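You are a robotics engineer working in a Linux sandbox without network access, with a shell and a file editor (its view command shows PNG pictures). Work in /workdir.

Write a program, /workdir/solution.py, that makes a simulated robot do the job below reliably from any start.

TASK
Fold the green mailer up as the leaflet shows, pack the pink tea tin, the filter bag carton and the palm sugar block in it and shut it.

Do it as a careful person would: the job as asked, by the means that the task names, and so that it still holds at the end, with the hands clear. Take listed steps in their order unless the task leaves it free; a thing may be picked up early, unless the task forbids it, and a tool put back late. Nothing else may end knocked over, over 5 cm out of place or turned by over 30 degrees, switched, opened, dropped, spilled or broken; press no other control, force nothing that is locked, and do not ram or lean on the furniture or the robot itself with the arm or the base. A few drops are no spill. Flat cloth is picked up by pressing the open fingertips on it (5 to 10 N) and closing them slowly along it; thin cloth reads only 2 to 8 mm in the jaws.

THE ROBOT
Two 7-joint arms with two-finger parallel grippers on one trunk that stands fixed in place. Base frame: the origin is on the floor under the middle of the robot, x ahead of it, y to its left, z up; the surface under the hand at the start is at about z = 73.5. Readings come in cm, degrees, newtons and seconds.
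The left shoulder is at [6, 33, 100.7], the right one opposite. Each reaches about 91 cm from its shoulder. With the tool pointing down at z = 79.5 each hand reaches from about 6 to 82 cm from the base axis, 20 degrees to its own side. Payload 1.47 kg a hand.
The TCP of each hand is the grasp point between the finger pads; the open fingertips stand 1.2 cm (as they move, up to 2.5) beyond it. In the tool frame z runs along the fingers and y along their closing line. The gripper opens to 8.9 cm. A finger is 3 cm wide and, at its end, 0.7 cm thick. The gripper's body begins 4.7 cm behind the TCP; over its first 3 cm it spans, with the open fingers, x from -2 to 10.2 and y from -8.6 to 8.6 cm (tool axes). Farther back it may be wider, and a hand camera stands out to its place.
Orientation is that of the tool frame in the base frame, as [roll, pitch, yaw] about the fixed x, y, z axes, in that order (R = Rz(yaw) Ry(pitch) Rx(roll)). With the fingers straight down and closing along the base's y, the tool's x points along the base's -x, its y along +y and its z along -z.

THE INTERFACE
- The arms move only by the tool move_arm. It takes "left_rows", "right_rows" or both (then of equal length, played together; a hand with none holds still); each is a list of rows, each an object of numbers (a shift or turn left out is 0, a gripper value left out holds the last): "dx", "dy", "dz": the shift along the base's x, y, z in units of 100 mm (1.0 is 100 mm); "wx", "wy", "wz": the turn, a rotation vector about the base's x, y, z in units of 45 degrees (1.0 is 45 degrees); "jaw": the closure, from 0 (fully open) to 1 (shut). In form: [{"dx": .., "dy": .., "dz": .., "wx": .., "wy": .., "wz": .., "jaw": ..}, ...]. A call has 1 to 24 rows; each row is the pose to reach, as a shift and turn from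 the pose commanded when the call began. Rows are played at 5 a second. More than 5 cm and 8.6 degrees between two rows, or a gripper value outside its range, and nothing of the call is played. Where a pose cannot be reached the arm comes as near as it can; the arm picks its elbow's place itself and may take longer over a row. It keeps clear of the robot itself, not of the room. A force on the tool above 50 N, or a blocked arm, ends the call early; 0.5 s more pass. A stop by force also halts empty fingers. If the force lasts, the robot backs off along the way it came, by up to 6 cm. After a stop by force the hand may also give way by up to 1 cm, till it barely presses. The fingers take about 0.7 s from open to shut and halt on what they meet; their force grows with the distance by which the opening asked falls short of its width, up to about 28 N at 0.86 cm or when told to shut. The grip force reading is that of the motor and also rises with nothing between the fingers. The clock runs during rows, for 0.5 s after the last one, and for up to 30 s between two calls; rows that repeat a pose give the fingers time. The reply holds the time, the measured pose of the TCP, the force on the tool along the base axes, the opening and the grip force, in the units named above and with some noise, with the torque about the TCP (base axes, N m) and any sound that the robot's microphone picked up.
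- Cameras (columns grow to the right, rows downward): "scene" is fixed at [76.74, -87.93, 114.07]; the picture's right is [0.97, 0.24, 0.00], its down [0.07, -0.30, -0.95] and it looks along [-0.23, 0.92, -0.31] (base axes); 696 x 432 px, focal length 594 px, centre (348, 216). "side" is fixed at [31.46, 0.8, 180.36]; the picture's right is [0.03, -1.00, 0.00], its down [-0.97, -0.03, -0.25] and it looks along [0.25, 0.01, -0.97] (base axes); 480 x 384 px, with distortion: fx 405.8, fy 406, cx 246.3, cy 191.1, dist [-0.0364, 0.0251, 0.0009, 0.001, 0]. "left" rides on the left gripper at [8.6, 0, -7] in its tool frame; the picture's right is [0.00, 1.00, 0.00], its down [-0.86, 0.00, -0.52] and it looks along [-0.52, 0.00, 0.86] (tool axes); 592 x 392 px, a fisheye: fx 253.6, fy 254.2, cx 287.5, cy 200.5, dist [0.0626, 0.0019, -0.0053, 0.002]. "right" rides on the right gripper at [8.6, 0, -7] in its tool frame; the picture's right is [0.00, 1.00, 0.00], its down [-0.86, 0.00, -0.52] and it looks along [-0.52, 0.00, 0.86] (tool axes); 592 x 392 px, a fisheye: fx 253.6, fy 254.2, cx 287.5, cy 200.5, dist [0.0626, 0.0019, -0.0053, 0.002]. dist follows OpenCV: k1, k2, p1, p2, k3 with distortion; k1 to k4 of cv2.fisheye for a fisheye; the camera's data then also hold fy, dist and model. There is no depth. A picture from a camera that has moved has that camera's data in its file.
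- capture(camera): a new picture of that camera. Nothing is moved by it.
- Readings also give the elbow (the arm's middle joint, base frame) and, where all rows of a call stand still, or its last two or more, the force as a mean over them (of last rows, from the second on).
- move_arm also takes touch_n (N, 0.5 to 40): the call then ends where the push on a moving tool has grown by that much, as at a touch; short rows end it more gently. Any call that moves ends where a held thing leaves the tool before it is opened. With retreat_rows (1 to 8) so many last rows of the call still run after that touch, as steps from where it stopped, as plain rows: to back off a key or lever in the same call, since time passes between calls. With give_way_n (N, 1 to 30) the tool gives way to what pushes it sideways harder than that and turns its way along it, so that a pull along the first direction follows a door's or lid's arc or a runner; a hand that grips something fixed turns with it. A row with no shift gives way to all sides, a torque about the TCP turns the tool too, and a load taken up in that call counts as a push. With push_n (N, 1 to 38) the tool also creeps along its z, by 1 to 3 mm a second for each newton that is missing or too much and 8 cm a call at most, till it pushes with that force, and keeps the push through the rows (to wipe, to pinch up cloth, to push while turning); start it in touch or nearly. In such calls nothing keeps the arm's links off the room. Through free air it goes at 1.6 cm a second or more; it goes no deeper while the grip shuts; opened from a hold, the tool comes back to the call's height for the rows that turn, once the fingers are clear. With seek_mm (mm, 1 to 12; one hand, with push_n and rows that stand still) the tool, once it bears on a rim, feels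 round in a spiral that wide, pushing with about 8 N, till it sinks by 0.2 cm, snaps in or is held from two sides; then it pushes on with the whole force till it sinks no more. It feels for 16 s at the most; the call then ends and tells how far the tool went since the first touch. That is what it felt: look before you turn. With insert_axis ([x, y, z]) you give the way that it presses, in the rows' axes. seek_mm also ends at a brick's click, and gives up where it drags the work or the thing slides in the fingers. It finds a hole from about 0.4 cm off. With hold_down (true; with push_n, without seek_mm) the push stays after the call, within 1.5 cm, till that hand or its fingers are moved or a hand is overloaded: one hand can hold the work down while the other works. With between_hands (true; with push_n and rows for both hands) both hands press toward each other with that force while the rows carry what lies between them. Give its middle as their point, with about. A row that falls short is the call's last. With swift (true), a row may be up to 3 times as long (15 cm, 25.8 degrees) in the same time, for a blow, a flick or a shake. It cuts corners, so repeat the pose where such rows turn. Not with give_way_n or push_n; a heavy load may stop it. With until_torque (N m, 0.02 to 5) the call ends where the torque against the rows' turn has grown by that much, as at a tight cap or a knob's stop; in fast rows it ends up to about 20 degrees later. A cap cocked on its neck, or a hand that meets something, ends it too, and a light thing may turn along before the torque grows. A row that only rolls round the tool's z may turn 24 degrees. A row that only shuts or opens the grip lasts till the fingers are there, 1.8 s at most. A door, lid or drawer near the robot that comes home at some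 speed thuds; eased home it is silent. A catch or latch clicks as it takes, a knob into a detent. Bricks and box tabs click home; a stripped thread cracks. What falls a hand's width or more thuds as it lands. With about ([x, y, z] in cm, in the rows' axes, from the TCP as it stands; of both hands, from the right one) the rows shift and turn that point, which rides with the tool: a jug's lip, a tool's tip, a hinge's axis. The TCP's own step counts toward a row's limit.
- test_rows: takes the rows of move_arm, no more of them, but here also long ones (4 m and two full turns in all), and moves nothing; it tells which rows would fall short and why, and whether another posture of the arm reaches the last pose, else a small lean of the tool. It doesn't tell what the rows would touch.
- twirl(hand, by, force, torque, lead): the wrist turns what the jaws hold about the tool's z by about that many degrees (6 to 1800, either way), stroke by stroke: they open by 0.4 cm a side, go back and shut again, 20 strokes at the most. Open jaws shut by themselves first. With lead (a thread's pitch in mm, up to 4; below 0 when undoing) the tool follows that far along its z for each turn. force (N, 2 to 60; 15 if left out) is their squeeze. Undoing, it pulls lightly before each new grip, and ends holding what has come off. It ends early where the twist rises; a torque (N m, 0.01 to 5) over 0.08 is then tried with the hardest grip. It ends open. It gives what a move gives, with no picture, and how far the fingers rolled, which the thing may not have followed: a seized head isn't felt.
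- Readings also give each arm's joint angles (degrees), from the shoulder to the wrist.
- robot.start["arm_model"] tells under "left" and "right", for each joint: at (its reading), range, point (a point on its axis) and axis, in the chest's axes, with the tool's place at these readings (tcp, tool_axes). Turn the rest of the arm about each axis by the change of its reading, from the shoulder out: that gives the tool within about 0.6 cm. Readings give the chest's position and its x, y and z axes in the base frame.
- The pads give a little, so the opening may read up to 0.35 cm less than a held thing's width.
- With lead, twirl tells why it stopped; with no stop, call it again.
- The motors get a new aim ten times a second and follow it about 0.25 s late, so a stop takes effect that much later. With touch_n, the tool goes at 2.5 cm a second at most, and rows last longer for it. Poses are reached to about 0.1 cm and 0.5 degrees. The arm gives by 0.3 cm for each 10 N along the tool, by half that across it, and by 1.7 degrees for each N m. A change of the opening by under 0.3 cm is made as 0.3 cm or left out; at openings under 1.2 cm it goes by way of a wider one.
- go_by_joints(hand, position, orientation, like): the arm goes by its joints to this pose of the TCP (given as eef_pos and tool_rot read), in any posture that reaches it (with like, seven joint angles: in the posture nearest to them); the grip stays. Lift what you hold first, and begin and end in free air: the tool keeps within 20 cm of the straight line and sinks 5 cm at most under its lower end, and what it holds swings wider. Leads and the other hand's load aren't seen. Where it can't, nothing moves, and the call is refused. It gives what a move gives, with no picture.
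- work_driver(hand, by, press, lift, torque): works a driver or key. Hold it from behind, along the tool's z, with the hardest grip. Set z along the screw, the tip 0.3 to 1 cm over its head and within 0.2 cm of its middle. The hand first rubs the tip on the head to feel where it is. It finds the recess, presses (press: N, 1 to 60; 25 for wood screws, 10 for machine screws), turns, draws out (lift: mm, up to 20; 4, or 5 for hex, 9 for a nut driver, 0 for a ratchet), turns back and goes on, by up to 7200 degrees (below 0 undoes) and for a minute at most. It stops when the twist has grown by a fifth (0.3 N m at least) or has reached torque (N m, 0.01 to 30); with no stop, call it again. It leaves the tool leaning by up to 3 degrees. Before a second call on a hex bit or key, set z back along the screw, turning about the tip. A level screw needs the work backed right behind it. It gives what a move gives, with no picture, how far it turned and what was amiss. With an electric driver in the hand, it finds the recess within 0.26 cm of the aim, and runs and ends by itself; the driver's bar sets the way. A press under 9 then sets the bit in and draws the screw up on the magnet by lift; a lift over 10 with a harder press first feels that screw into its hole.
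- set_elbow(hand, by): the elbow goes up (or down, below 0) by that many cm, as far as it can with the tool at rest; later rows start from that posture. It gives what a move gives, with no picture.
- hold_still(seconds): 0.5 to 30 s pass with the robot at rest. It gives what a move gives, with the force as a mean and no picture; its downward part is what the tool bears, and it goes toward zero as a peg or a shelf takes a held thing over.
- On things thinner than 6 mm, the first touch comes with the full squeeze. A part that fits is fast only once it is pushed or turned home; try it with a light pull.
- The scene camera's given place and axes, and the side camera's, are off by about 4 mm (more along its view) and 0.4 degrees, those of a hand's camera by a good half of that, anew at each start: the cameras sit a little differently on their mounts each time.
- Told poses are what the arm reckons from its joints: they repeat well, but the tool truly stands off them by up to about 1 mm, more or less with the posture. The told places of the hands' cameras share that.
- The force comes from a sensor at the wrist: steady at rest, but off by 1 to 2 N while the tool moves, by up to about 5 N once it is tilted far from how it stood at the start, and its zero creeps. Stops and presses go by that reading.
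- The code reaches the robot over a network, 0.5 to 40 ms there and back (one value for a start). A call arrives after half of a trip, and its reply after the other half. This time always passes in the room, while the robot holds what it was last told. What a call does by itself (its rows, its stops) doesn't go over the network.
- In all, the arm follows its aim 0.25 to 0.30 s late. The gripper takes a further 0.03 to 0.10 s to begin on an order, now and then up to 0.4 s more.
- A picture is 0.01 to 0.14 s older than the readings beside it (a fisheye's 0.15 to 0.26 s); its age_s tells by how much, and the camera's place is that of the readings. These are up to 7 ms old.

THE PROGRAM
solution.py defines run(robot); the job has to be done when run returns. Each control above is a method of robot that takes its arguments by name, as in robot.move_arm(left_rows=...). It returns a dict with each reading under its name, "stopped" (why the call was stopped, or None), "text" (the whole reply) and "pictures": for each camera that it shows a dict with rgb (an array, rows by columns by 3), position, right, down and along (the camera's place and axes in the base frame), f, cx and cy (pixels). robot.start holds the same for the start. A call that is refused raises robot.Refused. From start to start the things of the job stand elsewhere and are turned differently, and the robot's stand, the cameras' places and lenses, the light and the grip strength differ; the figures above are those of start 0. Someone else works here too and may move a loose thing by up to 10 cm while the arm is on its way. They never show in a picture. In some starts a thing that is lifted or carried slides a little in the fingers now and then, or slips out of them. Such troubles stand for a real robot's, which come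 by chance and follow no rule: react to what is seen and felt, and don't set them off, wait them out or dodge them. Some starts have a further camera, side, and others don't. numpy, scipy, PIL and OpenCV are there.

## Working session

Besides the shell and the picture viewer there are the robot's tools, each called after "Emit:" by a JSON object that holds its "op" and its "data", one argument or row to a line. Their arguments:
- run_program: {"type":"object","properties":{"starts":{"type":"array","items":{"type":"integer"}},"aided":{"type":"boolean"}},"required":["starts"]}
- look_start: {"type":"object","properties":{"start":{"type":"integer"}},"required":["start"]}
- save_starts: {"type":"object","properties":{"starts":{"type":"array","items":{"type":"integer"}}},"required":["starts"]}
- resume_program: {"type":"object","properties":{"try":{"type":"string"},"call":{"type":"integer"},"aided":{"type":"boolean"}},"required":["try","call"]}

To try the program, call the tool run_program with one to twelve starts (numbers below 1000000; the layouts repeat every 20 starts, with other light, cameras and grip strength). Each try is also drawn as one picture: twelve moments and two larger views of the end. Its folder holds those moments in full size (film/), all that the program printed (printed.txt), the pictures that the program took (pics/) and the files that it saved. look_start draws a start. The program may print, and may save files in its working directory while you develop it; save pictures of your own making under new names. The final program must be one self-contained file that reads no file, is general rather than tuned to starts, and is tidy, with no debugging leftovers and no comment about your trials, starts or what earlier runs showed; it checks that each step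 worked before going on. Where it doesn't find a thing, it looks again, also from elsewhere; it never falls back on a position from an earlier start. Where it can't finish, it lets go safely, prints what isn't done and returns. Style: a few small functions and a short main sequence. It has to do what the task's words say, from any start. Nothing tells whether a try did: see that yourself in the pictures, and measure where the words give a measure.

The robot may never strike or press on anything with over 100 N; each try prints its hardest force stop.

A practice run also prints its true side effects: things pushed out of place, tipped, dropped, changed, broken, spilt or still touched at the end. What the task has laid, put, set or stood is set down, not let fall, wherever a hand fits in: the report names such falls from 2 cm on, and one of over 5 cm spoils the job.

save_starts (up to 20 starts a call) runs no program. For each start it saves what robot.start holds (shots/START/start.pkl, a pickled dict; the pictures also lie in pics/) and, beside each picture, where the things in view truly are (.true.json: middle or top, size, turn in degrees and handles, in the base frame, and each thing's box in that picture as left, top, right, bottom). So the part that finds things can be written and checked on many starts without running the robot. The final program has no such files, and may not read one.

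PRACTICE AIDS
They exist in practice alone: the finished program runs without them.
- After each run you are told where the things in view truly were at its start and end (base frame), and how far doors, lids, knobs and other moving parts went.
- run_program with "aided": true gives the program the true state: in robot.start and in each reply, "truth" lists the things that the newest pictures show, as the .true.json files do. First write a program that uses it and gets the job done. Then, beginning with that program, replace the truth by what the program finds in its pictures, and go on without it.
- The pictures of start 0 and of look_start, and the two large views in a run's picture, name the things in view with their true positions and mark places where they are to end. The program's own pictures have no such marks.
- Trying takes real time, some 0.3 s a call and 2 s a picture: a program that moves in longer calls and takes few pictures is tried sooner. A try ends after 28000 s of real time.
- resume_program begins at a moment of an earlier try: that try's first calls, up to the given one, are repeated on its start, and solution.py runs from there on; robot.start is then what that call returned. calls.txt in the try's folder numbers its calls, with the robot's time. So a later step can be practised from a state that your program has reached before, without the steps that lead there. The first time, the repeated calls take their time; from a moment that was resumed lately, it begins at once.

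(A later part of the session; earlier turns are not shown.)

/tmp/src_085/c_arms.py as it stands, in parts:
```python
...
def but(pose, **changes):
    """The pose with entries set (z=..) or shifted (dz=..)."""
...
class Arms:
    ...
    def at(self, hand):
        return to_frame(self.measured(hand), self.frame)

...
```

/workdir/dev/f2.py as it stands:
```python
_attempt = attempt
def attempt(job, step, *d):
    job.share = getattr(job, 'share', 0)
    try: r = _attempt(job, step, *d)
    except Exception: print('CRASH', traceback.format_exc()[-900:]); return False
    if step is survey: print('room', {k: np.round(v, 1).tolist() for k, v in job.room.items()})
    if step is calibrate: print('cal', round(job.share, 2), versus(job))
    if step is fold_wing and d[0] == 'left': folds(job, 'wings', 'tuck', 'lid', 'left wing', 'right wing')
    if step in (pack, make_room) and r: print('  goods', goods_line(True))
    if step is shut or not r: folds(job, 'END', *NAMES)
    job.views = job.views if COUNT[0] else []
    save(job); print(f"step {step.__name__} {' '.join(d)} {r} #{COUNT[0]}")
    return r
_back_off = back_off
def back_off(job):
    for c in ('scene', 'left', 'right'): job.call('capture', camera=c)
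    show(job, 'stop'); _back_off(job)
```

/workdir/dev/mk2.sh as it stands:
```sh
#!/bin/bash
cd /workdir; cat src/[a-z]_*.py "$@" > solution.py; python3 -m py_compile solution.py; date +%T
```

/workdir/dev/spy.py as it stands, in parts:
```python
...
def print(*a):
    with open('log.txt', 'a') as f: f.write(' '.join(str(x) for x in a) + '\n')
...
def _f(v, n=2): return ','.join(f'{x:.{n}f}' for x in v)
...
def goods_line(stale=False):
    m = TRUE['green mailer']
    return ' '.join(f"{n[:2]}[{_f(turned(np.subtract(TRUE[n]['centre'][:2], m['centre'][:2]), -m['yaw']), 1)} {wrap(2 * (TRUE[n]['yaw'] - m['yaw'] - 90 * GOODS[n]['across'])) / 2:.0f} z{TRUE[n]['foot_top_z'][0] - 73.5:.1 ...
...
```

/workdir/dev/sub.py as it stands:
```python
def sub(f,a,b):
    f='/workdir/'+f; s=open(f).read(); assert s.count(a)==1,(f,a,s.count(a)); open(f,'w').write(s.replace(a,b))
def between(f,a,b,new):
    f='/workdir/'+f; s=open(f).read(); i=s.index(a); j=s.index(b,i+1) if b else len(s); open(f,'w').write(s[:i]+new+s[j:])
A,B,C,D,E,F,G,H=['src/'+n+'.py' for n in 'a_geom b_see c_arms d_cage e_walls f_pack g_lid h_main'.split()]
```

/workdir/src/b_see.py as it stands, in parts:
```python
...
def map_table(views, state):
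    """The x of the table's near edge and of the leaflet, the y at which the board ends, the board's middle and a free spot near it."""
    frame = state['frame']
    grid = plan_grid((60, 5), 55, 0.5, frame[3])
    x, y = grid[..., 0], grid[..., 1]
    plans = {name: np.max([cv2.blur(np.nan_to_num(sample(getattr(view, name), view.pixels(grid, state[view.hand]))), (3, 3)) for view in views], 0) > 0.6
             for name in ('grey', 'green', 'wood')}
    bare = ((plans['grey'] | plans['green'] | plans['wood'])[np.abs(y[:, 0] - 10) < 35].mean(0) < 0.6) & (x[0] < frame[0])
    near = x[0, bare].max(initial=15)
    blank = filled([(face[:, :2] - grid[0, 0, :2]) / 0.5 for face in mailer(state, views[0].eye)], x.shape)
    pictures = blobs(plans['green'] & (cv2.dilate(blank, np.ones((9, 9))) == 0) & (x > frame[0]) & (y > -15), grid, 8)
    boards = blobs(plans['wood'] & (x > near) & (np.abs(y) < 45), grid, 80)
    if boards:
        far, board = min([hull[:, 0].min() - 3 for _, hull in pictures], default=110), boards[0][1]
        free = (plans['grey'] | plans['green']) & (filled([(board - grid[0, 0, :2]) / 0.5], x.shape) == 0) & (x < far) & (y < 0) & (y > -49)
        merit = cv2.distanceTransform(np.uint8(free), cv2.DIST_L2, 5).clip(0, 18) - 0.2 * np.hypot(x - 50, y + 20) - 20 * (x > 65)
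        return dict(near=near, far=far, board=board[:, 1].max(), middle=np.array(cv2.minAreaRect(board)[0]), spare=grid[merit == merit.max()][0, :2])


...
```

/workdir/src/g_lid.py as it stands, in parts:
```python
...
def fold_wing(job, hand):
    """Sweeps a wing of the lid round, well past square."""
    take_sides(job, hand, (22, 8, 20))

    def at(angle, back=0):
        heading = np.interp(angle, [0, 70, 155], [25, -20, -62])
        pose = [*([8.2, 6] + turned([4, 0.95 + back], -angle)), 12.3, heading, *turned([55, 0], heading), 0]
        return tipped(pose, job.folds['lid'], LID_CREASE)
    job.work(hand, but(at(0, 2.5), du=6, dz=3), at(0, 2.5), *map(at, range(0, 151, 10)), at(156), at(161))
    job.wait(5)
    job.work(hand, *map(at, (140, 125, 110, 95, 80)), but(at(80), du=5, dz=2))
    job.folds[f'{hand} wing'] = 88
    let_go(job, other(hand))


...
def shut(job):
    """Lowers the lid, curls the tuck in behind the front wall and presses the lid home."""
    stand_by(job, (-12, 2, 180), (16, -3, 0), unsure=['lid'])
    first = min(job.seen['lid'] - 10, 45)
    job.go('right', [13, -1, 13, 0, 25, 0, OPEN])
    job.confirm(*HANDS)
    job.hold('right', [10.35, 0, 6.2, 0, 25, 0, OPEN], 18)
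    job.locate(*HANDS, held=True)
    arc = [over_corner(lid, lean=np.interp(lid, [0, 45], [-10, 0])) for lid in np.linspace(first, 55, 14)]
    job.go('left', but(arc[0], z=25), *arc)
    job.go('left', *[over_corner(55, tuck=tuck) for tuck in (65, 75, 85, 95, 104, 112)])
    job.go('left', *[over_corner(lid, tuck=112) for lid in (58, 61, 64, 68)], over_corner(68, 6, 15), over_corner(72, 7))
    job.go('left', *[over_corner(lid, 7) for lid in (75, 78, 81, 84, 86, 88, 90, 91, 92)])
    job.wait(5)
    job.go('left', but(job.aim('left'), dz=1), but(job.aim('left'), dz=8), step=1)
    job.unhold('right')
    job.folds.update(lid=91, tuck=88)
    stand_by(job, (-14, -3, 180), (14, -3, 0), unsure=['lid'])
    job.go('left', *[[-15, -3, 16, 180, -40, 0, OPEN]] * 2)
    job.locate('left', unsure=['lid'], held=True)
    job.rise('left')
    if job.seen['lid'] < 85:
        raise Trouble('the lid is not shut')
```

```bash
cd /workdir && python3 - <<'E'
exec(open('dev/sub.py').read())
sub(B, "& (x < far) & (y < 0) & (y > -49)", "& (x > near) & (x < far) & (y < 0) & (y > -49)")
sub(G, "[25, -20, -62]", "[18, -20, -62]")
sub(G, "but(at(0, 2.5), du=6, dz=3)", "but(at(0, 2.5), du=5, dz=3)")
sub(G, "job.seen['lid'] < 85", "job.seen['lid'] < 87")
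E
cat >> dev/f2.py <<'E'
_drag, _push = drag, push
def drag(job, good, place, goal, turn):
    print('   drag', _f(place, 1), '>', _f(goal, 1), round(turn), '|', goods_line(True)); _drag(job, good, place, goal, turn)
def push(job, good, place, goal):
    print('   push', _f(place, 1), '>', _f(goal, 1), '|', goods_line(True)); return _push(job, good, place, goal)
E
dev/mk2.sh dev/spy.py dev/f2.py
```

```text
21:13:47
```

Emit:
{"op": "run_program", "data": {
  "starts": [69,80,84,86,90,91,93,94,95,96,97,98],
  "aided": true
}}

```text
start 69: the program ran to its end; ended at 717 s after 429 calls; force stops 0; side effects: none; picture: runs/088_start69/film.png
truly, at the start (base frame, cm): green mailer middle [58.9, 20.8, 73.6], turned -62.0 degrees; pink tea tin middle [66.2, -11.4, 75.4], turned -179.0 degrees; green mailer inside top [59.2, 21.0, 73.8], turned -62.0 degrees; filter bag carton middle [65.8, -20.3, 75.3], turned 172.0 degrees; palm sugar block middle [65.4, -29.3, 75.3], turned -180.0 degrees; green mailer left front ear middle [45.5, 26.7, 73.6], turned to -0.0 degrees (shut 90.0, open 0.0); green mailer front wall middle [50.9, 16.5, 73.6], turned to 0.0 degrees (shut 90.0, open 0.0); order board middle [65.8, -20.3, 73.9], turned 177.0 degrees; green mailer left outer wall middle [52.9, 31.8, 73.6], turned to -0.0 degrees (shut 90.0, open 0.0); green mailer left wall top middle [51.3, 34.8, 73.6], turned to 0.0 degrees (shut 90.0, open 0.0); green mailer left inner wall middle [49.6, 37.8, 73.6], turned to 0.0 degrees (shut 90.0, open 0.0); green mailer right front ear middle [56.6, 6.3, 73.6], turned to -0.0 degrees (shut 90.0, open 0.0); green mailer left back ear middle [61.2, 35.2, 73.6], turned to 0.0 degrees (shut 90.0, open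 0.0); green mailer back wall middle [66.8, 25.1, 73.6], turned to -0.0 degrees (shut 90.0, open 0.0); green mailer right outer wall middle [64.8, 9.8, 73.6], turned to -0.0 degrees (shut 90.0, open 0.0); green mailer right inner wall middle [68.1, 3.7, 73.6], turned to 0.0 degrees (shut 90.0, open 0.0)
truly, at the end (base frame, cm): green mailer middle [50.7, 14.7, 73.6], turned -92.0 degrees; pink tea tin middle [53.7, 13.7, 74.8], turned -91.0 degrees; green mailer inside top [51.1, 14.7, 73.8], turned -92.0 degrees; filter bag carton middle [48.4, 13.3, 74.7], turned -92.0 degrees; palm sugar block middle [51.3, 20.4, 74.7], turned -3.0 degrees; green mailer right wall top middle [50.5, 5.7, 80.0], turned to 86.7 degrees (shut 90.0, open 0.0); green mailer left wall top middle [51.0, 23.7, 79.9], turned to 90.5 degrees (shut 90.0, open 0.0); green mailer right lid wing middle [50.5, 6.5, 77.4], turned to 89.7 degrees (shut 90.0, open 0.0); green mailer left lid wing middle [51.0, 22.9, 77.4], turned to 89.6 degrees (shut 90.0, open 0.0); green mailer right outer wall middle [50.5, 5.3, 76.8], turned to 89.6 degrees (shut 90.0, open 0.0); green mailer right front ear middle [47.2, 5.8, 76.7], turned to 89.5 degrees (shut 90.0, open 0.0); green mailer right inner wall middle [50.5, 6.0, 76.9], turned to 92.7 degrees (shut 90.0, open 0.0); green mailer left outer wall middle [51.0, 24.0, 76.8], turned to 89.6 degrees (shut 90.0, open 0.0); green mailer left front ear middle [47.7, 23.8, 76.7], turned to 89.5 degrees (shut 90.0, open 0.0); green mailer left inner wall middle [51.0, 23.3, 76.8], turned to 88.9 degrees (shut 90.0, open 0.0); green mailer lid middle [50.8, 14.7, 79.7], turned to 90.9 degrees (shut 90.0, open 0.0)
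truly, parts that move: green mailer left front ear turns from 90 (shut) to 0 (open) degrees: -0 at the start, -43.6 to 150.2 on the way, 89.5 at the end; green mailer front wall turns from 90 (shut) to 0 (open) degrees: 0 at the start, 0 to 150.8 on the way, 89.2 at the end; green mailer left outer wall turns from 90 (shut) to 0 (open) degrees: -0 at the start, -0.6 to 90.4 on the way, 89.6 at the end; green mailer left wall top turns from 90 (shut) to 0 (open) degrees: 0 at the start, -0.6 to 91.7 on the way, 90.5 at the end; green mailer left inner wall turns from 90 (shut) to 0 (open) degrees: 0 at the start, 0 to 109.7 on the way, 88.9 at the end; green mailer right front ear turns from 90 (shut) to 0 (open) degrees: -0 at the start, -43.6 to 151.9 on the way, 89.5 at the end; green mailer left back ear turns from 90 (shut) to 0 (open) degrees: 0 at the start, -38.9 to 153.8 on the way, 89.5 at the end; green mailer back wall turns from 90 (shut) to 0 (open) degrees: -0 at the start, -0.2 to 151.1 on the way, 91.1 at the end

start 80: the program ran to its end; ended at 700 s after 421 calls; force stops 0; side effects: none; picture: runs/088_start80/film.png
truly, at the start (base frame, cm): green mailer middle [50.1, 0.3, 73.6], turned 23.0 degrees; pink tea tin middle [73.7, -24.1, 75.4], turned 98.0 degrees; green mailer inside top [50.0, 0.7, 73.8], turned 23.0 degrees; filter bag carton middle [64.8, -24.8, 75.3], turned 89.0 degrees; palm sugar block middle [55.8, -25.4, 75.3], turned 97.0 degrees; green mailer back wall middle [46.6, 8.7, 73.6], turned to -0.0 degrees (shut 90.0, open 0.0); green mailer left back ear middle [35.9, 4.0, 73.6], turned to 0.0 degrees (shut 90.0, open 0.0); green mailer lid middle [43.1, 16.9, 73.6], turned to -0.0 degrees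 (shut 90.0, open 0.0); green mailer left outer wall middle [38.6, -4.5, 73.6], turned to -0.0 degrees (shut 90.0, open 0.0); green mailer right back ear middle [57.3, 13.1, 73.6], turned to 0.0 degrees (shut 90.0, open 0.0); green mailer left lid wing middle [33.4, 12.8, 73.6], turned to 0.0 degrees (shut 90.0, open 0.0); green mailer left wall top middle [35.4, -5.9, 73.6], turned to -0.0 degrees (shut 90.0, open 0.0); green mailer front wall middle [53.6, -8.0, 73.6], turned to 0.0 degrees (shut 90.0, open 0.0); green mailer right outer wall middle [61.6, 5.2, 73.6], turned to -0.0 degrees (shut 90.0, open 0.0); green mailer right lid wing middle [52.8, 21.0, 73.6], turned to 0.0 degrees (shut 90.0, open 0.0); green mailer left front ear middle [42.9, -12.4, 73.6], turned to -0.0 degrees (shut 90.0, open 0.0)
truly, at the end (base frame, cm): green mailer middle [48.8, 15.4, 73.6], turned -91.0 degrees; pink tea tin middle [51.6, 13.9, 74.8], turned -94.0 degrees; filter bag carton middle [46.5, 14.0, 74.7], turned -91.0 degrees; palm sugar block middle [49.1, 20.8, 74.7], turned 178.0 degrees; green mailer right wall top middle [48.6, 6.4, 79.9], turned to 92.4 degrees (shut 90.0, open 0.0); green mailer left wall top middle [49.0, 24.4, 79.9], turned to 92.7 degrees (shut 90.0, open 0.0); green mailer right lid wing middle [48.7, 7.2, 77.4], turned to 89.0 degrees (shut 90.0, open 0.0); green mailer left lid wing middle [49.0, 23.7, 77.4], turned to 89.0 degrees (shut 90.0, open 0.0); green mailer right front ear middle [45.3, 6.5, 76.7], turned to 89.5 degrees (shut 90.0, open 0.0); green mailer right outer wall middle [48.6, 6.1, 76.8], turned to 89.6 degrees (shut 90.0, open 0.0); green mailer right inner wall middle [48.6, 6.8, 76.8], turned to 86.9 degrees (shut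 90.0, open 0.0); green mailer left outer wall middle [49.0, 24.8, 76.8], turned to 89.6 degrees (shut 90.0, open 0.0); green mailer left front ear middle [45.7, 24.5, 76.7], turned to 89.5 degrees (shut 90.0, open 0.0); green mailer left inner wall middle [49.0, 24.1, 76.8], turned to 86.7 degrees (shut 90.0, open 0.0); green mailer lid middle [48.8, 15.4, 79.7], turned to 91.0 degrees (shut 90.0, open 0.0); green mailer left back ear middle [52.2, 24.4, 76.6], turned to 89.5 degrees (shut 90.0, open 0.0)
truly, parts that move: green mailer back wall turns from 90 (shut) to 0 (open) degrees: -0 at the start, -0 to 151.6 on the way, 91.2 at the end; green mailer left back ear turns from 90 (shut) to 0 (open) degrees: 0 at the start, -41.2 to 153.5 on the way, 89.5 at the end; green mailer lid turns from 90 (shut) to 0 (open) degrees: -0 at the start, -25.9 to 91 on the way, 91 at the end; green mailer left outer wall turns from 90 (shut) to 0 (open) degrees: -0 at the start, -0.7 to 90.4 on the way, 89.6 at the end; green mailer right back ear turns from 90 (shut) to 0 (open) degrees: 0 at the start, -41.2 to 159.9 on the way, 89.5 at the end; green mailer left lid wing turns from 90 (shut) to 0 (open) degrees: 0 at the start, 0 to 148.6 on the way, 89 at the end; green mailer left wall top turns from 90 (shut) to 0 (open) degrees: -0 at the start, -0.4 to 94.8 on the way, 92.7 at the end; green mailer front wall turns from 90 (shut) to 0 (open) degrees: 0 at the start, 0 to 150.8 on the way, 89.2 at the end

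start 84: the program ran to its end; ended at 726 s after 432 calls; force stops 1, the hardest at 50 N; side effects: none; picture: runs/088_start84/film.png
truly, at the start (base frame, cm): green mailer middle [42.5, 24.2, 73.6], turned -121.0 degrees; pink tea tin middle [34.9, -12.1, 75.4], turned -83.0 degrees; green mailer inside top [42.8, 24.0, 73.8], turned -121.0 degrees; filter bag carton middle [43.9, -11.7, 75.3], turned -92.0 degrees; palm sugar block middle [52.9, -11.3, 75.3], turned -84.0 degrees; order board middle [43.9, -11.7, 73.9], turned -87.0 degrees; green mailer right lid wing middle [52.5, 5.9, 73.6], turned to 0.0 degrees (shut 90.0, open 0.0); green mailer right back ear middle [44.1, 9.7, 73.6], turned to 0.0 degrees (shut 90.0, open 0.0); green mailer front wall middle [34.8, 28.9, 73.6], turned to 0.0 degrees (shut 90.0, open 0.0); green mailer right outer wall middle [36.0, 13.5, 73.6], turned to -0.0 degrees (shut 90.0, open 0.0); green mailer back wall middle [50.2, 19.6, 73.6], turned to -0.0 degrees (shut 90.0, open 0.0); green mailer right inner wall middle [32.5, 7.6, 73.6], turned to 0.0 degrees (shut 90.0, open 0.0); green mailer right front ear middle [28.8, 18.9, 73.6], turned to -0.0 degrees (shut 90.0, open 0.0); green mailer right wall top middle [34.2, 10.6, 73.6], turned to 0.0 degrees (shut 90.0, open 0.0); green mailer left outer wall middle [48.9, 35.0, 73.6], turned to -0.0 degrees (shut 90.0, open 0.0); green mailer left front ear middle [40.8, 38.8, 73.6], turned to -0.0 degrees (shut 90.0, open 0.0)
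truly, at the end (base frame, cm): green mailer middle [48.7, 16.9, 73.6], turned -91.0 degrees; pink tea tin middle [51.6, 16.0, 74.8], turned 89.0 degrees; green mailer inside top [49.1, 16.9, 73.8], turned -91.0 degrees; filter bag carton middle [46.5, 15.5, 74.7], turned -91.0 degrees; palm sugar block middle [49.1, 22.5, 74.7], turned -180.0 degrees; green mailer right wall top middle [48.6, 7.9, 80.0], turned to 89.8 degrees (shut 90.0, open 0.0); green mailer left wall top middle [48.7, 25.9, 79.9], turned to 93.1 degrees (shut 90.0, open 0.0); green mailer right lid wing middle [48.6, 8.7, 77.4], turned to 89.4 degrees (shut 90.0, open 0.0); green mailer left lid wing middle [48.8, 25.2, 77.4], turned to 89.0 degrees (shut 90.0, open 0.0); green mailer right outer wall middle [48.5, 7.6, 76.8], turned to 89.6 degrees (shut 90.0, open 0.0); green mailer right front ear middle [45.2, 7.9, 76.7], turned to 89.5 degrees (shut 90.0, open 0.0); green mailer right inner wall middle [48.6, 8.3, 76.9], turned to 89.6 degrees (shut 90.0, open 0.0); green mailer left outer wall middle [48.8, 26.3, 76.8], turned to 89.6 degrees (shut 90.0, open 0.0); green mailer left front ear middle [45.4, 26.0, 76.7], turned to 89.5 degrees (shut 90.0, open 0.0); green mailer left inner wall middle [48.7, 25.6, 76.8], turned to 86.3 degrees (shut 90.0, open 0.0); green mailer lid middle [48.7, 16.9, 79.7], turned to 91.2 degrees (shut 90.0, open 0.0)
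truly, parts that move: green mailer right lid wing turns from 90 (shut) to 0 (open) degrees: 0 at the start, -1.9 to 153.3 on the way, 89.4 at the end; green mailer right back ear turns from 90 (shut) to 0 (open) degrees: 0 at the start, -46.1 to 161.5 on the way, 89.5 at the end; green mailer front wall turns from 90 (shut) to 0 (open) degrees: 0 at the start, 0 to 150 on the way, 89.3 at the end; green mailer right outer wall turns from 90 (shut) to 0 (open) degrees: -0 at the start, -0 to 90.4 on the way, 89.6 at the end; green mailer back wall turns from 90 (shut) to 0 (open) degrees: -0 at the start, -0 to 153 on the way, 91.1 at the end; green mailer right inner wall turns from 90 (shut) to 0 (open) degrees: 0 at the start, 0 to 110 on the way, 89.6 at the end; green mailer right front ear turns from 90 (shut) to 0 (open) degrees: -0 at the start, -40.6 to 149.4 on the way, 89.5 at the end; green mailer right wall top turns from 90 (shut) to 0 (open) degrees: 0 at the start, -0.1 to 98.2 on the way, 89.8 at the end

start 86: the program ran to its end; ended at 728 s after 436 calls; force stops 0; side effects: none; picture: runs/088_start86/film.png
truly, at the start (base frame, cm): green mailer middle [64.3, 13.6, 73.6], turned 10.0 degrees; pink tea tin middle [67.3, -7.5, 75.4], turned 124.0 degrees; green mailer inside top [64.2, 14.0, 73.8], turned 10.0 degrees; filter bag carton middle [59.5, -12.0, 75.3], turned 115.0 degrees; palm sugar block middle [51.7, -16.5, 75.3], turned 123.0 degrees; green mailer left inner wall middle [45.2, 10.2, 73.6], turned to 0.0 degrees (shut 90.0, open 0.0); green mailer left wall top middle [48.6, 10.8, 73.6], turned to 0.0 degrees (shut 90.0, open 0.0); green mailer left back ear middle [51.3, 20.4, 73.6], turned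 to 0.0 degrees (shut 90.0, open 0.0); green mailer left outer wall middle [52.0, 11.4, 73.6], turned to -0.0 degrees (shut 90.0, open 0.0); green mailer left lid wing middle [50.8, 29.5, 73.6], turned to 0.0 degrees (shut 90.0, open 0.0); green mailer left front ear middle [54.5, 2.8, 73.6], turned to -0.0 degrees (shut 90.0, open 0.0); green mailer back wall middle [62.7, 22.6, 73.6], turned to -0.0 degrees (shut 90.0, open 0.0); green mailer lid middle [61.1, 31.3, 73.6], turned to -0.0 degrees (shut 90.0, open 0.0); order board middle [59.5, -12.0, 73.9], turned 120.0 degrees; green mailer front wall middle [65.9, 4.8, 73.6], turned to 0.0 degrees (shut 90.0, open 0.0); green mailer tuck flap middle [59.6, 39.7, 73.6], turned to -0.0 degrees (shut 90.0, open 0.0)
truly, at the end (base frame, cm): green mailer middle [51.1, 14.9, 73.6], turned -88.0 degrees; pink tea tin middle [54.3, 13.6, 74.8], turned -89.0 degrees; green mailer inside top [51.5, 14.9, 73.8], turned -88.0 degrees; filter bag carton middle [48.9, 13.3, 74.7], turned 92.0 degrees; palm sugar block middle [51.2, 19.9, 74.7], turned -179.0 degrees; green mailer right wall top middle [51.4, 5.8, 80.0], turned to 88.5 degrees (shut 90.0, open 0.0); green mailer left wall top middle [50.9, 23.9, 80.0], turned to 90.2 degrees (shut 90.0, open 0.0); green mailer right lid wing middle [51.4, 6.6, 77.5], turned to 89.1 degrees (shut 90.0, open 0.0); green mailer left lid wing middle [50.9, 23.1, 77.5], turned to 90.1 degrees (shut 90.0, open 0.0); green mailer right front ear middle [48.1, 5.8, 76.7], turned to 89.5 degrees (shut 90.0, open 0.0); green mailer right outer wall middle [51.4, 5.5, 76.8], turned to 89.6 degrees (shut 90.0, open 0.0); green mailer left outer wall middle [50.8, 24.2, 76.8], turned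 to 89.6 degrees (shut 90.0, open 0.0); green mailer left front ear middle [47.5, 23.8, 76.7], turned to 89.5 degrees (shut 90.0, open 0.0); green mailer right inner wall middle [51.4, 6.2, 76.9], turned to 90.8 degrees (shut 90.0, open 0.0); green mailer left inner wall middle [50.9, 23.5, 76.8], turned to 89.1 degrees (shut 90.0, open 0.0); green mailer lid middle [51.1, 14.9, 79.8], turned to 90.2 degrees (shut 90.0, open 0.0)
truly, parts that move: green mailer left inner wall turns from 90 (shut) to 0 (open) degrees: 0 at the start, 0 to 109.9 on the way, 89.1 at the end; green mailer left wall top turns from 90 (shut) to 0 (open) degrees: 0 at the start, -0.6 to 92.2 on the way, 90.2 at the end; green mailer left back ear turns from 90 (shut) to 0 (open) degrees: 0 at the start, -36.1 to 153.7 on the way, 89.5 at the end; green mailer left outer wall turns from 90 (shut) to 0 (open) degrees: -0 at the start, -0.4 to 90.4 on the way, 89.6 at the end; green mailer left lid wing turns from 90 (shut) to 0 (open) degrees: 0 at the start, 0 to 154.7 on the way, 90.1 at the end; green mailer left front ear turns from 90 (shut) to 0 (open) degrees: -0 at the start, -29 to 151 on the way, 89.5 at the end; green mailer back wall turns from 90 (shut) to 0 (open) degrees: -0 at the start, -0 to 150.4 on the way, 91.2 at the end; green mailer lid turns from 90 (shut) to 0 (open) degrees: -0 at the start, -25.3 to 90.2 on the way, 90.2 at the end

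start 90: the program ran to its end; ended at 784 s after 463 calls; force stops 0; side effects: none; picture: runs/088_start90/film.png
truly, at the start (base frame, cm): green mailer middle [44.9, 34.2, 73.6], turned -133.0 degrees; pink tea tin middle [61.7, -3.6, 75.4], turned 163.0 degrees; green mailer inside top [45.2, 34.0, 73.8], turned -133.0 degrees; filter bag carton middle [58.5, -12.0, 75.3], turned 154.0 degrees; palm sugar block middle [55.3, -20.5, 75.3], turned 162.0 degrees; green mailer right outer wall middle [36.5, 25.1, 73.6], turned to -0.0 degrees (shut 90.0, open 0.0); green mailer right front ear middle [30.5, 31.8, 73.6], turned to -0.0 degrees (shut 90.0, open 0.0); green mailer front wall middle [38.3, 40.4, 73.6], turned to 0.0 degrees (shut 90.0, open 0.0); green mailer right wall top middle [34.1, 22.5, 73.6], turned to 0.0 degrees (shut 90.0, open 0.0); green mailer right inner wall middle [31.8, 20.0, 73.6], turned to 0.0 degrees (shut 90.0, open 0.0); green mailer right back ear middle [43.6, 19.7, 73.6], turned to 0.0 degrees (shut 90.0, open 0.0); green mailer back wall middle [51.6, 28.1, 73.6], turned to -0.0 degrees (shut 90.0, open 0.0); green mailer left front ear middle [46.3, 48.8, 73.6], turned to -0.0 degrees (shut 90.0, open 0.0); order board middle [58.5, -12.0, 73.9], turned 159.0 degrees; green mailer left outer wall middle [53.4, 43.4, 73.6], turned to -0.0 degrees (shut 90.0, open 0.0); green mailer right lid wing middle [51.0, 14.3, 73.6], turned to 0.0 degrees (shut 90.0, open 0.0)
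truly, at the end (base frame, cm): green mailer middle [50.1, 17.2, 73.6], turned -88.0 degrees; pink tea tin middle [53.1, 16.2, 74.8], turned -87.0 degrees; green mailer inside top [50.5, 17.2, 73.8], turned -88.0 degrees; filter bag carton middle [48.0, 15.7, 74.7], turned -88.0 degrees; palm sugar block middle [50.2, 22.5, 74.7], turned -178.0 degrees; green mailer right wall top middle [50.4, 8.2, 80.0], turned to 90.1 degrees (shut 90.0, open 0.0); green mailer left wall top middle [49.9, 26.2, 80.0], turned to 80.7 degrees (shut 90.0, open 0.0); green mailer right lid wing middle [50.4, 9.0, 77.4], turned to 89.1 degrees (shut 90.0, open 0.0); green mailer left lid wing middle [49.9, 25.4, 77.5], turned to 91.1 degrees (shut 90.0, open 0.0); green mailer right front ear middle [47.1, 8.1, 76.7], turned to 89.5 degrees (shut 90.0, open 0.0); green mailer right outer wall middle [50.4, 7.9, 76.8], turned to 89.6 degrees (shut 90.0, open 0.0); green mailer right inner wall middle [50.4, 8.6, 76.9], turned to 89.3 degrees (shut 90.0, open 0.0); green mailer left outer wall middle [49.8, 26.6, 76.8], turned to 89.6 degrees (shut 90.0, open 0.0); green mailer left front ear middle [46.5, 26.1, 76.7], turned to 89.5 degrees (shut 90.0, open 0.0); green mailer left inner wall middle [49.9, 25.8, 77.0], turned to 98.5 degrees (shut 90.0, open 0.0); green mailer lid middle [50.2, 17.2, 79.8], turned to 90.4 degrees (shut 90.0, open 0.0)
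truly, parts that move: green mailer right outer wall turns from 90 (shut) to 0 (open) degrees: -0 at the start, -0 to 90.4 on the way, 89.6 at the end; green mailer right front ear turns from 90 (shut) to 0 (open) degrees: -0 at the start, -38.8 to 151.7 on the way, 89.5 at the end; green mailer front wall turns from 90 (shut) to 0 (open) degrees: 0 at the start, 0 to 149.6 on the way, 89.2 at the end; green mailer right wall top turns from 90 (shut) to 0 (open) degrees: 0 at the start, 0 to 98 on the way, 90.1 at the end; green mailer right inner wall turns from 90 (shut) to 0 (open) degrees: 0 at the start, 0 to 110.1 on the way, 89.3 at the end; green mailer right back ear turns from 90 (shut) to 0 (open) degrees: 0 at the start, -52.6 to 161.1 on the way, 89.5 at the end; green mailer back wall turns from 90 (shut) to 0 (open) degrees: -0 at the start, -0.1 to 154.6 on the way, 91.2 at the end; green mailer left front ear turns from 90 (shut) to 0 (open) degrees: -0 at the start, -38.8 to 150.6 on the way, 89.5 at the end

start 91: the program ran to its end; ended at 793 s after 466 calls; force stops 0; side effects: none; picture: runs/088_start91/film.png
truly, at the start (base frame, cm): green mailer middle [60.5, 26.4, 73.6], turned -99.0 degrees; pink tea tin middle [56.9, -26.9, 75.4], turned 3.0 degrees; green mailer inside top [60.9, 26.3, 73.8], turned -99.0 degrees; filter bag carton middle [57.1, -17.9, 75.3], turned -6.0 degrees; palm sugar block middle [57.3, -8.9, 75.3], turned 2.0 degrees; green mailer right front ear middle [49.8, 16.4, 73.6], turned to -0.0 degrees (shut 90.0, open 0.0); green mailer front wall middle [51.6, 27.8, 73.6], turned to 0.0 degrees (shut 90.0, open 0.0); green mailer right outer wall middle [58.5, 14.0, 73.6], turned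 to -0.0 degrees (shut 90.0, open 0.0); green mailer right wall top middle [57.9, 10.6, 73.6], turned to 0.0 degrees (shut 90.0, open 0.0); order board middle [57.1, -17.9, 73.9], turned -1.0 degrees; green mailer right inner wall middle [57.3, 7.2, 73.6], turned to 0.0 degrees (shut 90.0, open 0.0); green mailer left front ear middle [53.6, 39.3, 73.6], turned to -0.0 degrees (shut 90.0, open 0.0); green mailer right back ear middle [67.4, 13.4, 73.6], turned to 0.0 degrees (shut 90.0, open 0.0); green mailer left outer wall middle [62.6, 38.7, 73.6], turned to -0.0 degrees (shut 90.0, open 0.0); green mailer back wall middle [69.5, 24.9, 73.6], turned to -0.0 degrees (shut 90.0, open 0.0); green mailer left wall top middle [63.1, 42.1, 73.6], turned to 0.0 degrees (shut 90.0, open 0.0)
truly, at the end (base frame, cm): green mailer middle [51.1, 14.9, 73.6], turned -89.0 degrees; pink tea tin middle [54.2, 13.7, 74.8], turned 90.0 degrees; green mailer inside top [51.5, 14.9, 73.8], turned -89.0 degrees; filter bag carton middle [48.8, 13.4, 74.7], turned 90.0 degrees; palm sugar block middle [51.3, 20.2, 74.7], turned 179.0 degrees; green mailer right wall top middle [51.2, 5.8, 80.0], turned to 88.7 degrees (shut 90.0, open 0.0); green mailer left wall top middle [51.0, 23.9, 79.9], turned to 92.7 degrees (shut 90.0, open 0.0); green mailer right lid wing middle [51.2, 6.6, 77.4], turned to 89.0 degrees (shut 90.0, open 0.0); green mailer left lid wing middle [51.0, 23.1, 77.4], turned to 89.0 degrees (shut 90.0, open 0.0); green mailer right outer wall middle [51.2, 5.5, 76.8], turned to 89.6 degrees (shut 90.0, open 0.0); green mailer right front ear middle [47.9, 5.8, 76.7], turned to 89.5 degrees (shut 90.0, open 0.0); green mailer right inner wall middle [51.2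, 6.2, 76.9], turned to 90.7 degrees (shut 90.0, open 0.0); green mailer left outer wall middle [51.0, 24.2, 76.8], turned to 89.6 degrees (shut 90.0, open 0.0); green mailer left front ear middle [47.7, 23.8, 76.7], turned to 89.5 degrees (shut 90.0, open 0.0); green mailer left inner wall middle [51.0, 23.5, 76.8], turned to 86.6 degrees (shut 90.0, open 0.0); green mailer lid middle [51.1, 14.9, 79.8], turned to 90.9 degrees (shut 90.0, open 0.0)
truly, parts that move: green mailer right front ear turns from 90 (shut) to 0 (open) degrees: -0 at the start, -37 to 150.2 on the way, 89.5 at the end; green mailer front wall turns from 90 (shut) to 0 (open) degrees: 0 at the start, 0 to 149.2 on the way, 89.4 at the end; green mailer right outer wall turns from 90 (shut) to 0 (open) degrees: -0 at the start, -0 to 90.4 on the way, 89.6 at the end; green mailer right wall top turns from 90 (shut) to 0 (open) degrees: 0 at the start, 0 to 98.1 on the way, 88.7 at the end; green mailer right inner wall turns from 90 (shut) to 0 (open) degrees: 0 at the start, 0 to 109 on the way, 90.7 at the end; green mailer left front ear turns from 90 (shut) to 0 (open) degrees: -0 at the start, -37 to 151.9 on the way, 89.5 at the end; green mailer right back ear turns from 90 (shut) to 0 (open) degrees: 0 at the start, -31.3 to 160.6 on the way, 89.5 at the end; green mailer left outer wall turns from 90 (shut) to 0 (open) degrees: -0 at the start, -1.1 to 90.4 on the way, 89.6 at the end

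start 93: the program ran to its end; ended at 716 s after 420 calls; force stops 0; side effects: none; picture: runs/088_start93/film.png
truly, at the start (base frame, cm): green mailer middle [46.3, 15.0, 73.6], turned -79.0 degrees; pink tea tin middle [64.9, -21.4, 75.4], turned 125.0 degrees; green mailer inside top [46.7, 15.1, 73.8], turned -79.0 degrees; filter bag carton middle [57.1, -26.0, 75.3], turned 116.0 degrees; palm sugar block middle [49.4, -30.6, 75.3], turned 124.0 degrees; green mailer front wall middle [37.4, 13.4, 73.6], turned to 0.0 degrees (shut 90.0, open 0.0); green mailer left outer wall middle [44.0, 27.3, 73.6], turned to -0.0 degrees (shut 90.0, open 0.0); green mailer back wall middle [55.2, 16.7, 73.6], turned to -0.0 degrees (shut 90.0, open 0.0); green mailer left front ear middle [35.4, 24.8, 73.6], turned to -0.0 degrees (shut 90.0, open 0.0); green mailer right outer wall middle [48.6, 2.7, 73.6], turned to -0.0 degrees (shut 90.0, open 0.0); green mailer right front ear middle [39.6, 2.0, 73.6], turned to -0.0 degrees (shut 90.0, open 0.0); green mailer left wall top middle [43.4, 30.7, 73.6], turned to 0.0 degrees (shut 90.0, open 0.0); green mailer left back ear middle [52.9, 28.1, 73.6], turned to 0.0 degrees (shut 90.0, open 0.0); green mailer right back ear middle [57.2, 5.2, 73.6], turned to 0.0 degrees (shut 90.0, open 0.0); green mailer right wall top middle [49.2, -0.7, 73.6], turned to 0.0 degrees (shut 90.0, open 0.0); green mailer left inner wall middle [42.7, 34.1, 73.6], turned to 0.0 degrees (shut 90.0, open 0.0)
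truly, at the end (base frame, cm): green mailer middle [49.0, 15.5, 73.6], turned -90.0 degrees; pink tea tin middle [52.1, 14.1, 74.8], turned -91.0 degrees; green mailer inside top [49.4, 15.5, 73.8], turned -90.0 degrees; filter bag carton middle [46.8, 14.0, 74.7], turned -89.0 degrees; palm sugar block middle [49.1, 20.7, 74.7], turned 180.0 degrees; green mailer right wall top middle [49.1, 6.4, 79.9], turned to 92.7 degrees (shut 90.0, open 0.0); green mailer left wall top middle [48.9, 24.5, 79.9], turned to 92.2 degrees (shut 90.0, open 0.0); green mailer right lid wing middle [49.1, 7.3, 77.4], turned to 90.5 degrees (shut 90.0, open 0.0); green mailer left lid wing middle [49.0, 23.7, 77.4], turned to 89.5 degrees (shut 90.0, open 0.0); green mailer right outer wall middle [49.1, 6.1, 76.8], turned to 89.6 degrees (shut 90.0, open 0.0); green mailer right front ear middle [45.8, 6.4, 76.7], turned to 89.5 degrees (shut 90.0, open 0.0); green mailer left outer wall middle [48.9, 24.8, 76.8], turned to 89.6 degrees (shut 90.0, open 0.0); green mailer left front ear middle [45.6, 24.5, 76.7], turned to 89.5 degrees (shut 90.0, open 0.0); green mailer right inner wall middle [49.1, 6.8, 76.8], turned to 86.6 degrees (shut 90.0, open 0.0); green mailer left inner wall middle [48.9, 24.1, 76.8], turned to 87.2 degrees (shut 90.0, open 0.0); green mailer lid middle [49.0, 15.5, 79.7], turned to 91.1 degrees (shut 90.0, open 0.0)
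truly, parts that move: green mailer front wall turns from 90 (shut) to 0 (open) degrees: 0 at the start, 0 to 152.1 on the way, 89.4 at the end; green mailer left outer wall turns from 90 (shut) to 0 (open) degrees: -0 at the start, -0.2 to 90.4 on the way, 89.6 at the end; green mailer back wall turns from 90 (shut) to 0 (open) degrees: -0 at the start, -0 to 154 on the way, 90.9 at the end; green mailer left front ear turns from 90 (shut) to 0 (open) degrees: -0 at the start, -48.7 to 151.3 on the way, 89.5 at the end; green mailer right outer wall turns from 90 (shut) to 0 (open) degrees: -0 at the start, -0 to 90.4 on the way, 89.6 at the end; green mailer right front ear turns from 90 (shut) to 0 (open) degrees: -0 at the start, -48.7 to 151.8 on the way, 89.5 at the end; green mailer left wall top turns from 90 (shut) to 0 (open) degrees: 0 at the start, -0.6 to 98.5 on the way, 92.2 at the end; green mailer left back ear turns from 90 (shut) to 0 (open) degrees: 0 at the start, -50.2 to 153 on the way, 89.5 at the end

start 94: the program ran to its end; ended at 763 s after 462 calls; force stops 0; side effects: none; picture: runs/088_start94/film.png
truly, at the start (base frame, cm): green mailer middle [56.7, 8.7, 73.6], turned -4.0 degrees; pink tea tin middle [52.9, -27.1, 75.4], turned -98.0 degrees; green mailer inside top [56.8, 9.1, 73.8], turned -4.0 degrees; filter bag carton middle [61.7, -28.9, 75.3], turned -107.0 degrees; palm sugar block middle [70.5, -30.8, 75.3], turned -99.0 degrees; green mailer left outer wall middle [44.3, 9.7, 73.6], turned to -0.0 degrees (shut 90.0, open 0.0); green mailer left wall top middle [40.8, 9.9, 73.6], turned to -0.0 degrees (shut 90.0, open 0.0); green mailer left inner wall middle [37.4, 10.2, 73.6], turned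 to -0.0 degrees (shut 90.0, open 0.0); green mailer left back ear middle [45.8, 18.5, 73.6], turned to 0.0 degrees (shut 90.0, open 0.0); green mailer left front ear middle [44.5, 0.7, 73.6], turned to -0.0 degrees (shut 90.0, open 0.0); green mailer back wall middle [57.4, 17.7, 73.6], turned to -0.0 degrees (shut 90.0, open 0.0); green mailer front wall middle [56.0, -0.3, 73.6], turned to 0.0 degrees (shut 90.0, open 0.0); green mailer left lid wing middle [47.6, 27.5, 73.6], turned to 0.0 degrees (shut 90.0, open 0.0); green mailer lid middle [58.1, 26.6, 73.6], turned to -0.0 degrees (shut 90.0, open 0.0); green mailer right outer wall middle [69.2, 7.8, 73.6], turned to -0.0 degrees (shut 90.0, open 0.0); green mailer right back ear middle [69.0, 16.7, 73.6], turned to 0.0 degrees (shut 90.0, open 0.0)
truly, at the end (base frame, cm): green mailer middle [49.2, 15.3, 73.6], turned -91.0 degrees; pink tea tin middle [52.1, 13.5, 74.8], turned 86.0 degrees; filter bag carton middle [47.0, 14.0, 74.7], turned 88.0 degrees; palm sugar block middle [49.7, 20.5, 74.7], turned -2.0 degrees; green mailer left wall top middle [49.4, 24.3, 79.9], turned to 92.4 degrees (shut 90.0, open 0.0); green mailer right wall top middle [49.1, 6.3, 80.0], turned to 90.3 degrees (shut 90.0, open 0.0); green mailer left lid wing middle [49.4, 23.5, 77.5], turned to 90.4 degrees (shut 90.0, open 0.0); green mailer right lid wing middle [49.1, 7.1, 77.5], turned to 89.1 degrees (shut 90.0, open 0.0); green mailer left front ear middle [46.0, 24.4, 76.7], turned to 89.5 degrees (shut 90.0, open 0.0); green mailer left outer wall middle [49.4, 24.7, 76.8], turned to 89.6 degrees (shut 90.0, open 0.0); green mailer right front ear middle [45.7, 6.4, 76.7], turned to 89.5 degrees (shut 90.0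, open 0.0); green mailer right outer wall middle [49.1, 6.0, 76.8], turned to 89.6 degrees (shut 90.0, open 0.0); green mailer left inner wall middle [49.4, 24.0, 76.8], turned to 86.9 degrees (shut 90.0, open 0.0); green mailer right inner wall middle [49.1, 6.7, 76.8], turned to 89.1 degrees (shut 90.0, open 0.0); green mailer lid middle [49.2, 15.3, 79.8], turned to 90.2 degrees (shut 90.0, open 0.0); green mailer left back ear middle [52.6, 24.3, 76.6], turned to 89.5 degrees (shut 90.0, open 0.0)
truly, parts that move: green mailer left outer wall turns from 90 (shut) to 0 (open) degrees: -0 at the start, -0.3 to 90.4 on the way, 89.6 at the end; green mailer left wall top turns from 90 (shut) to 0 (open) degrees: -0 at the start, -0.4 to 94.7 on the way, 92.4 at the end; green mailer left inner wall turns from 90 (shut) to 0 (open) degrees: -0 at the start, -0.1 to 109.9 on the way, 86.9 at the end; green mailer left back ear turns from 90 (shut) to 0 (open) degrees: 0 at the start, -39.2 to 152.8 on the way, 89.5 at the end; green mailer left front ear turns from 90 (shut) to 0 (open) degrees: -0 at the start, -36.2 to 150 on the way, 89.5 at the end; green mailer back wall turns from 90 (shut) to 0 (open) degrees: -0 at the start, -0.1 to 151.2 on the way, 91.1 at the end; green mailer front wall turns from 90 (shut) to 0 (open) degrees: 0 at the start, 0 to 149 on the way, 89.2 at the end; green mailer left lid wing turns from 90 (shut) to 0 (open) degrees: 0 at the start, 0 to 157 on the way, 90.4 at the end

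start 95: the program ran to its end; ended at 887 s after 533 calls; force stops 0; side effects: none; picture: runs/088_start95/film.png
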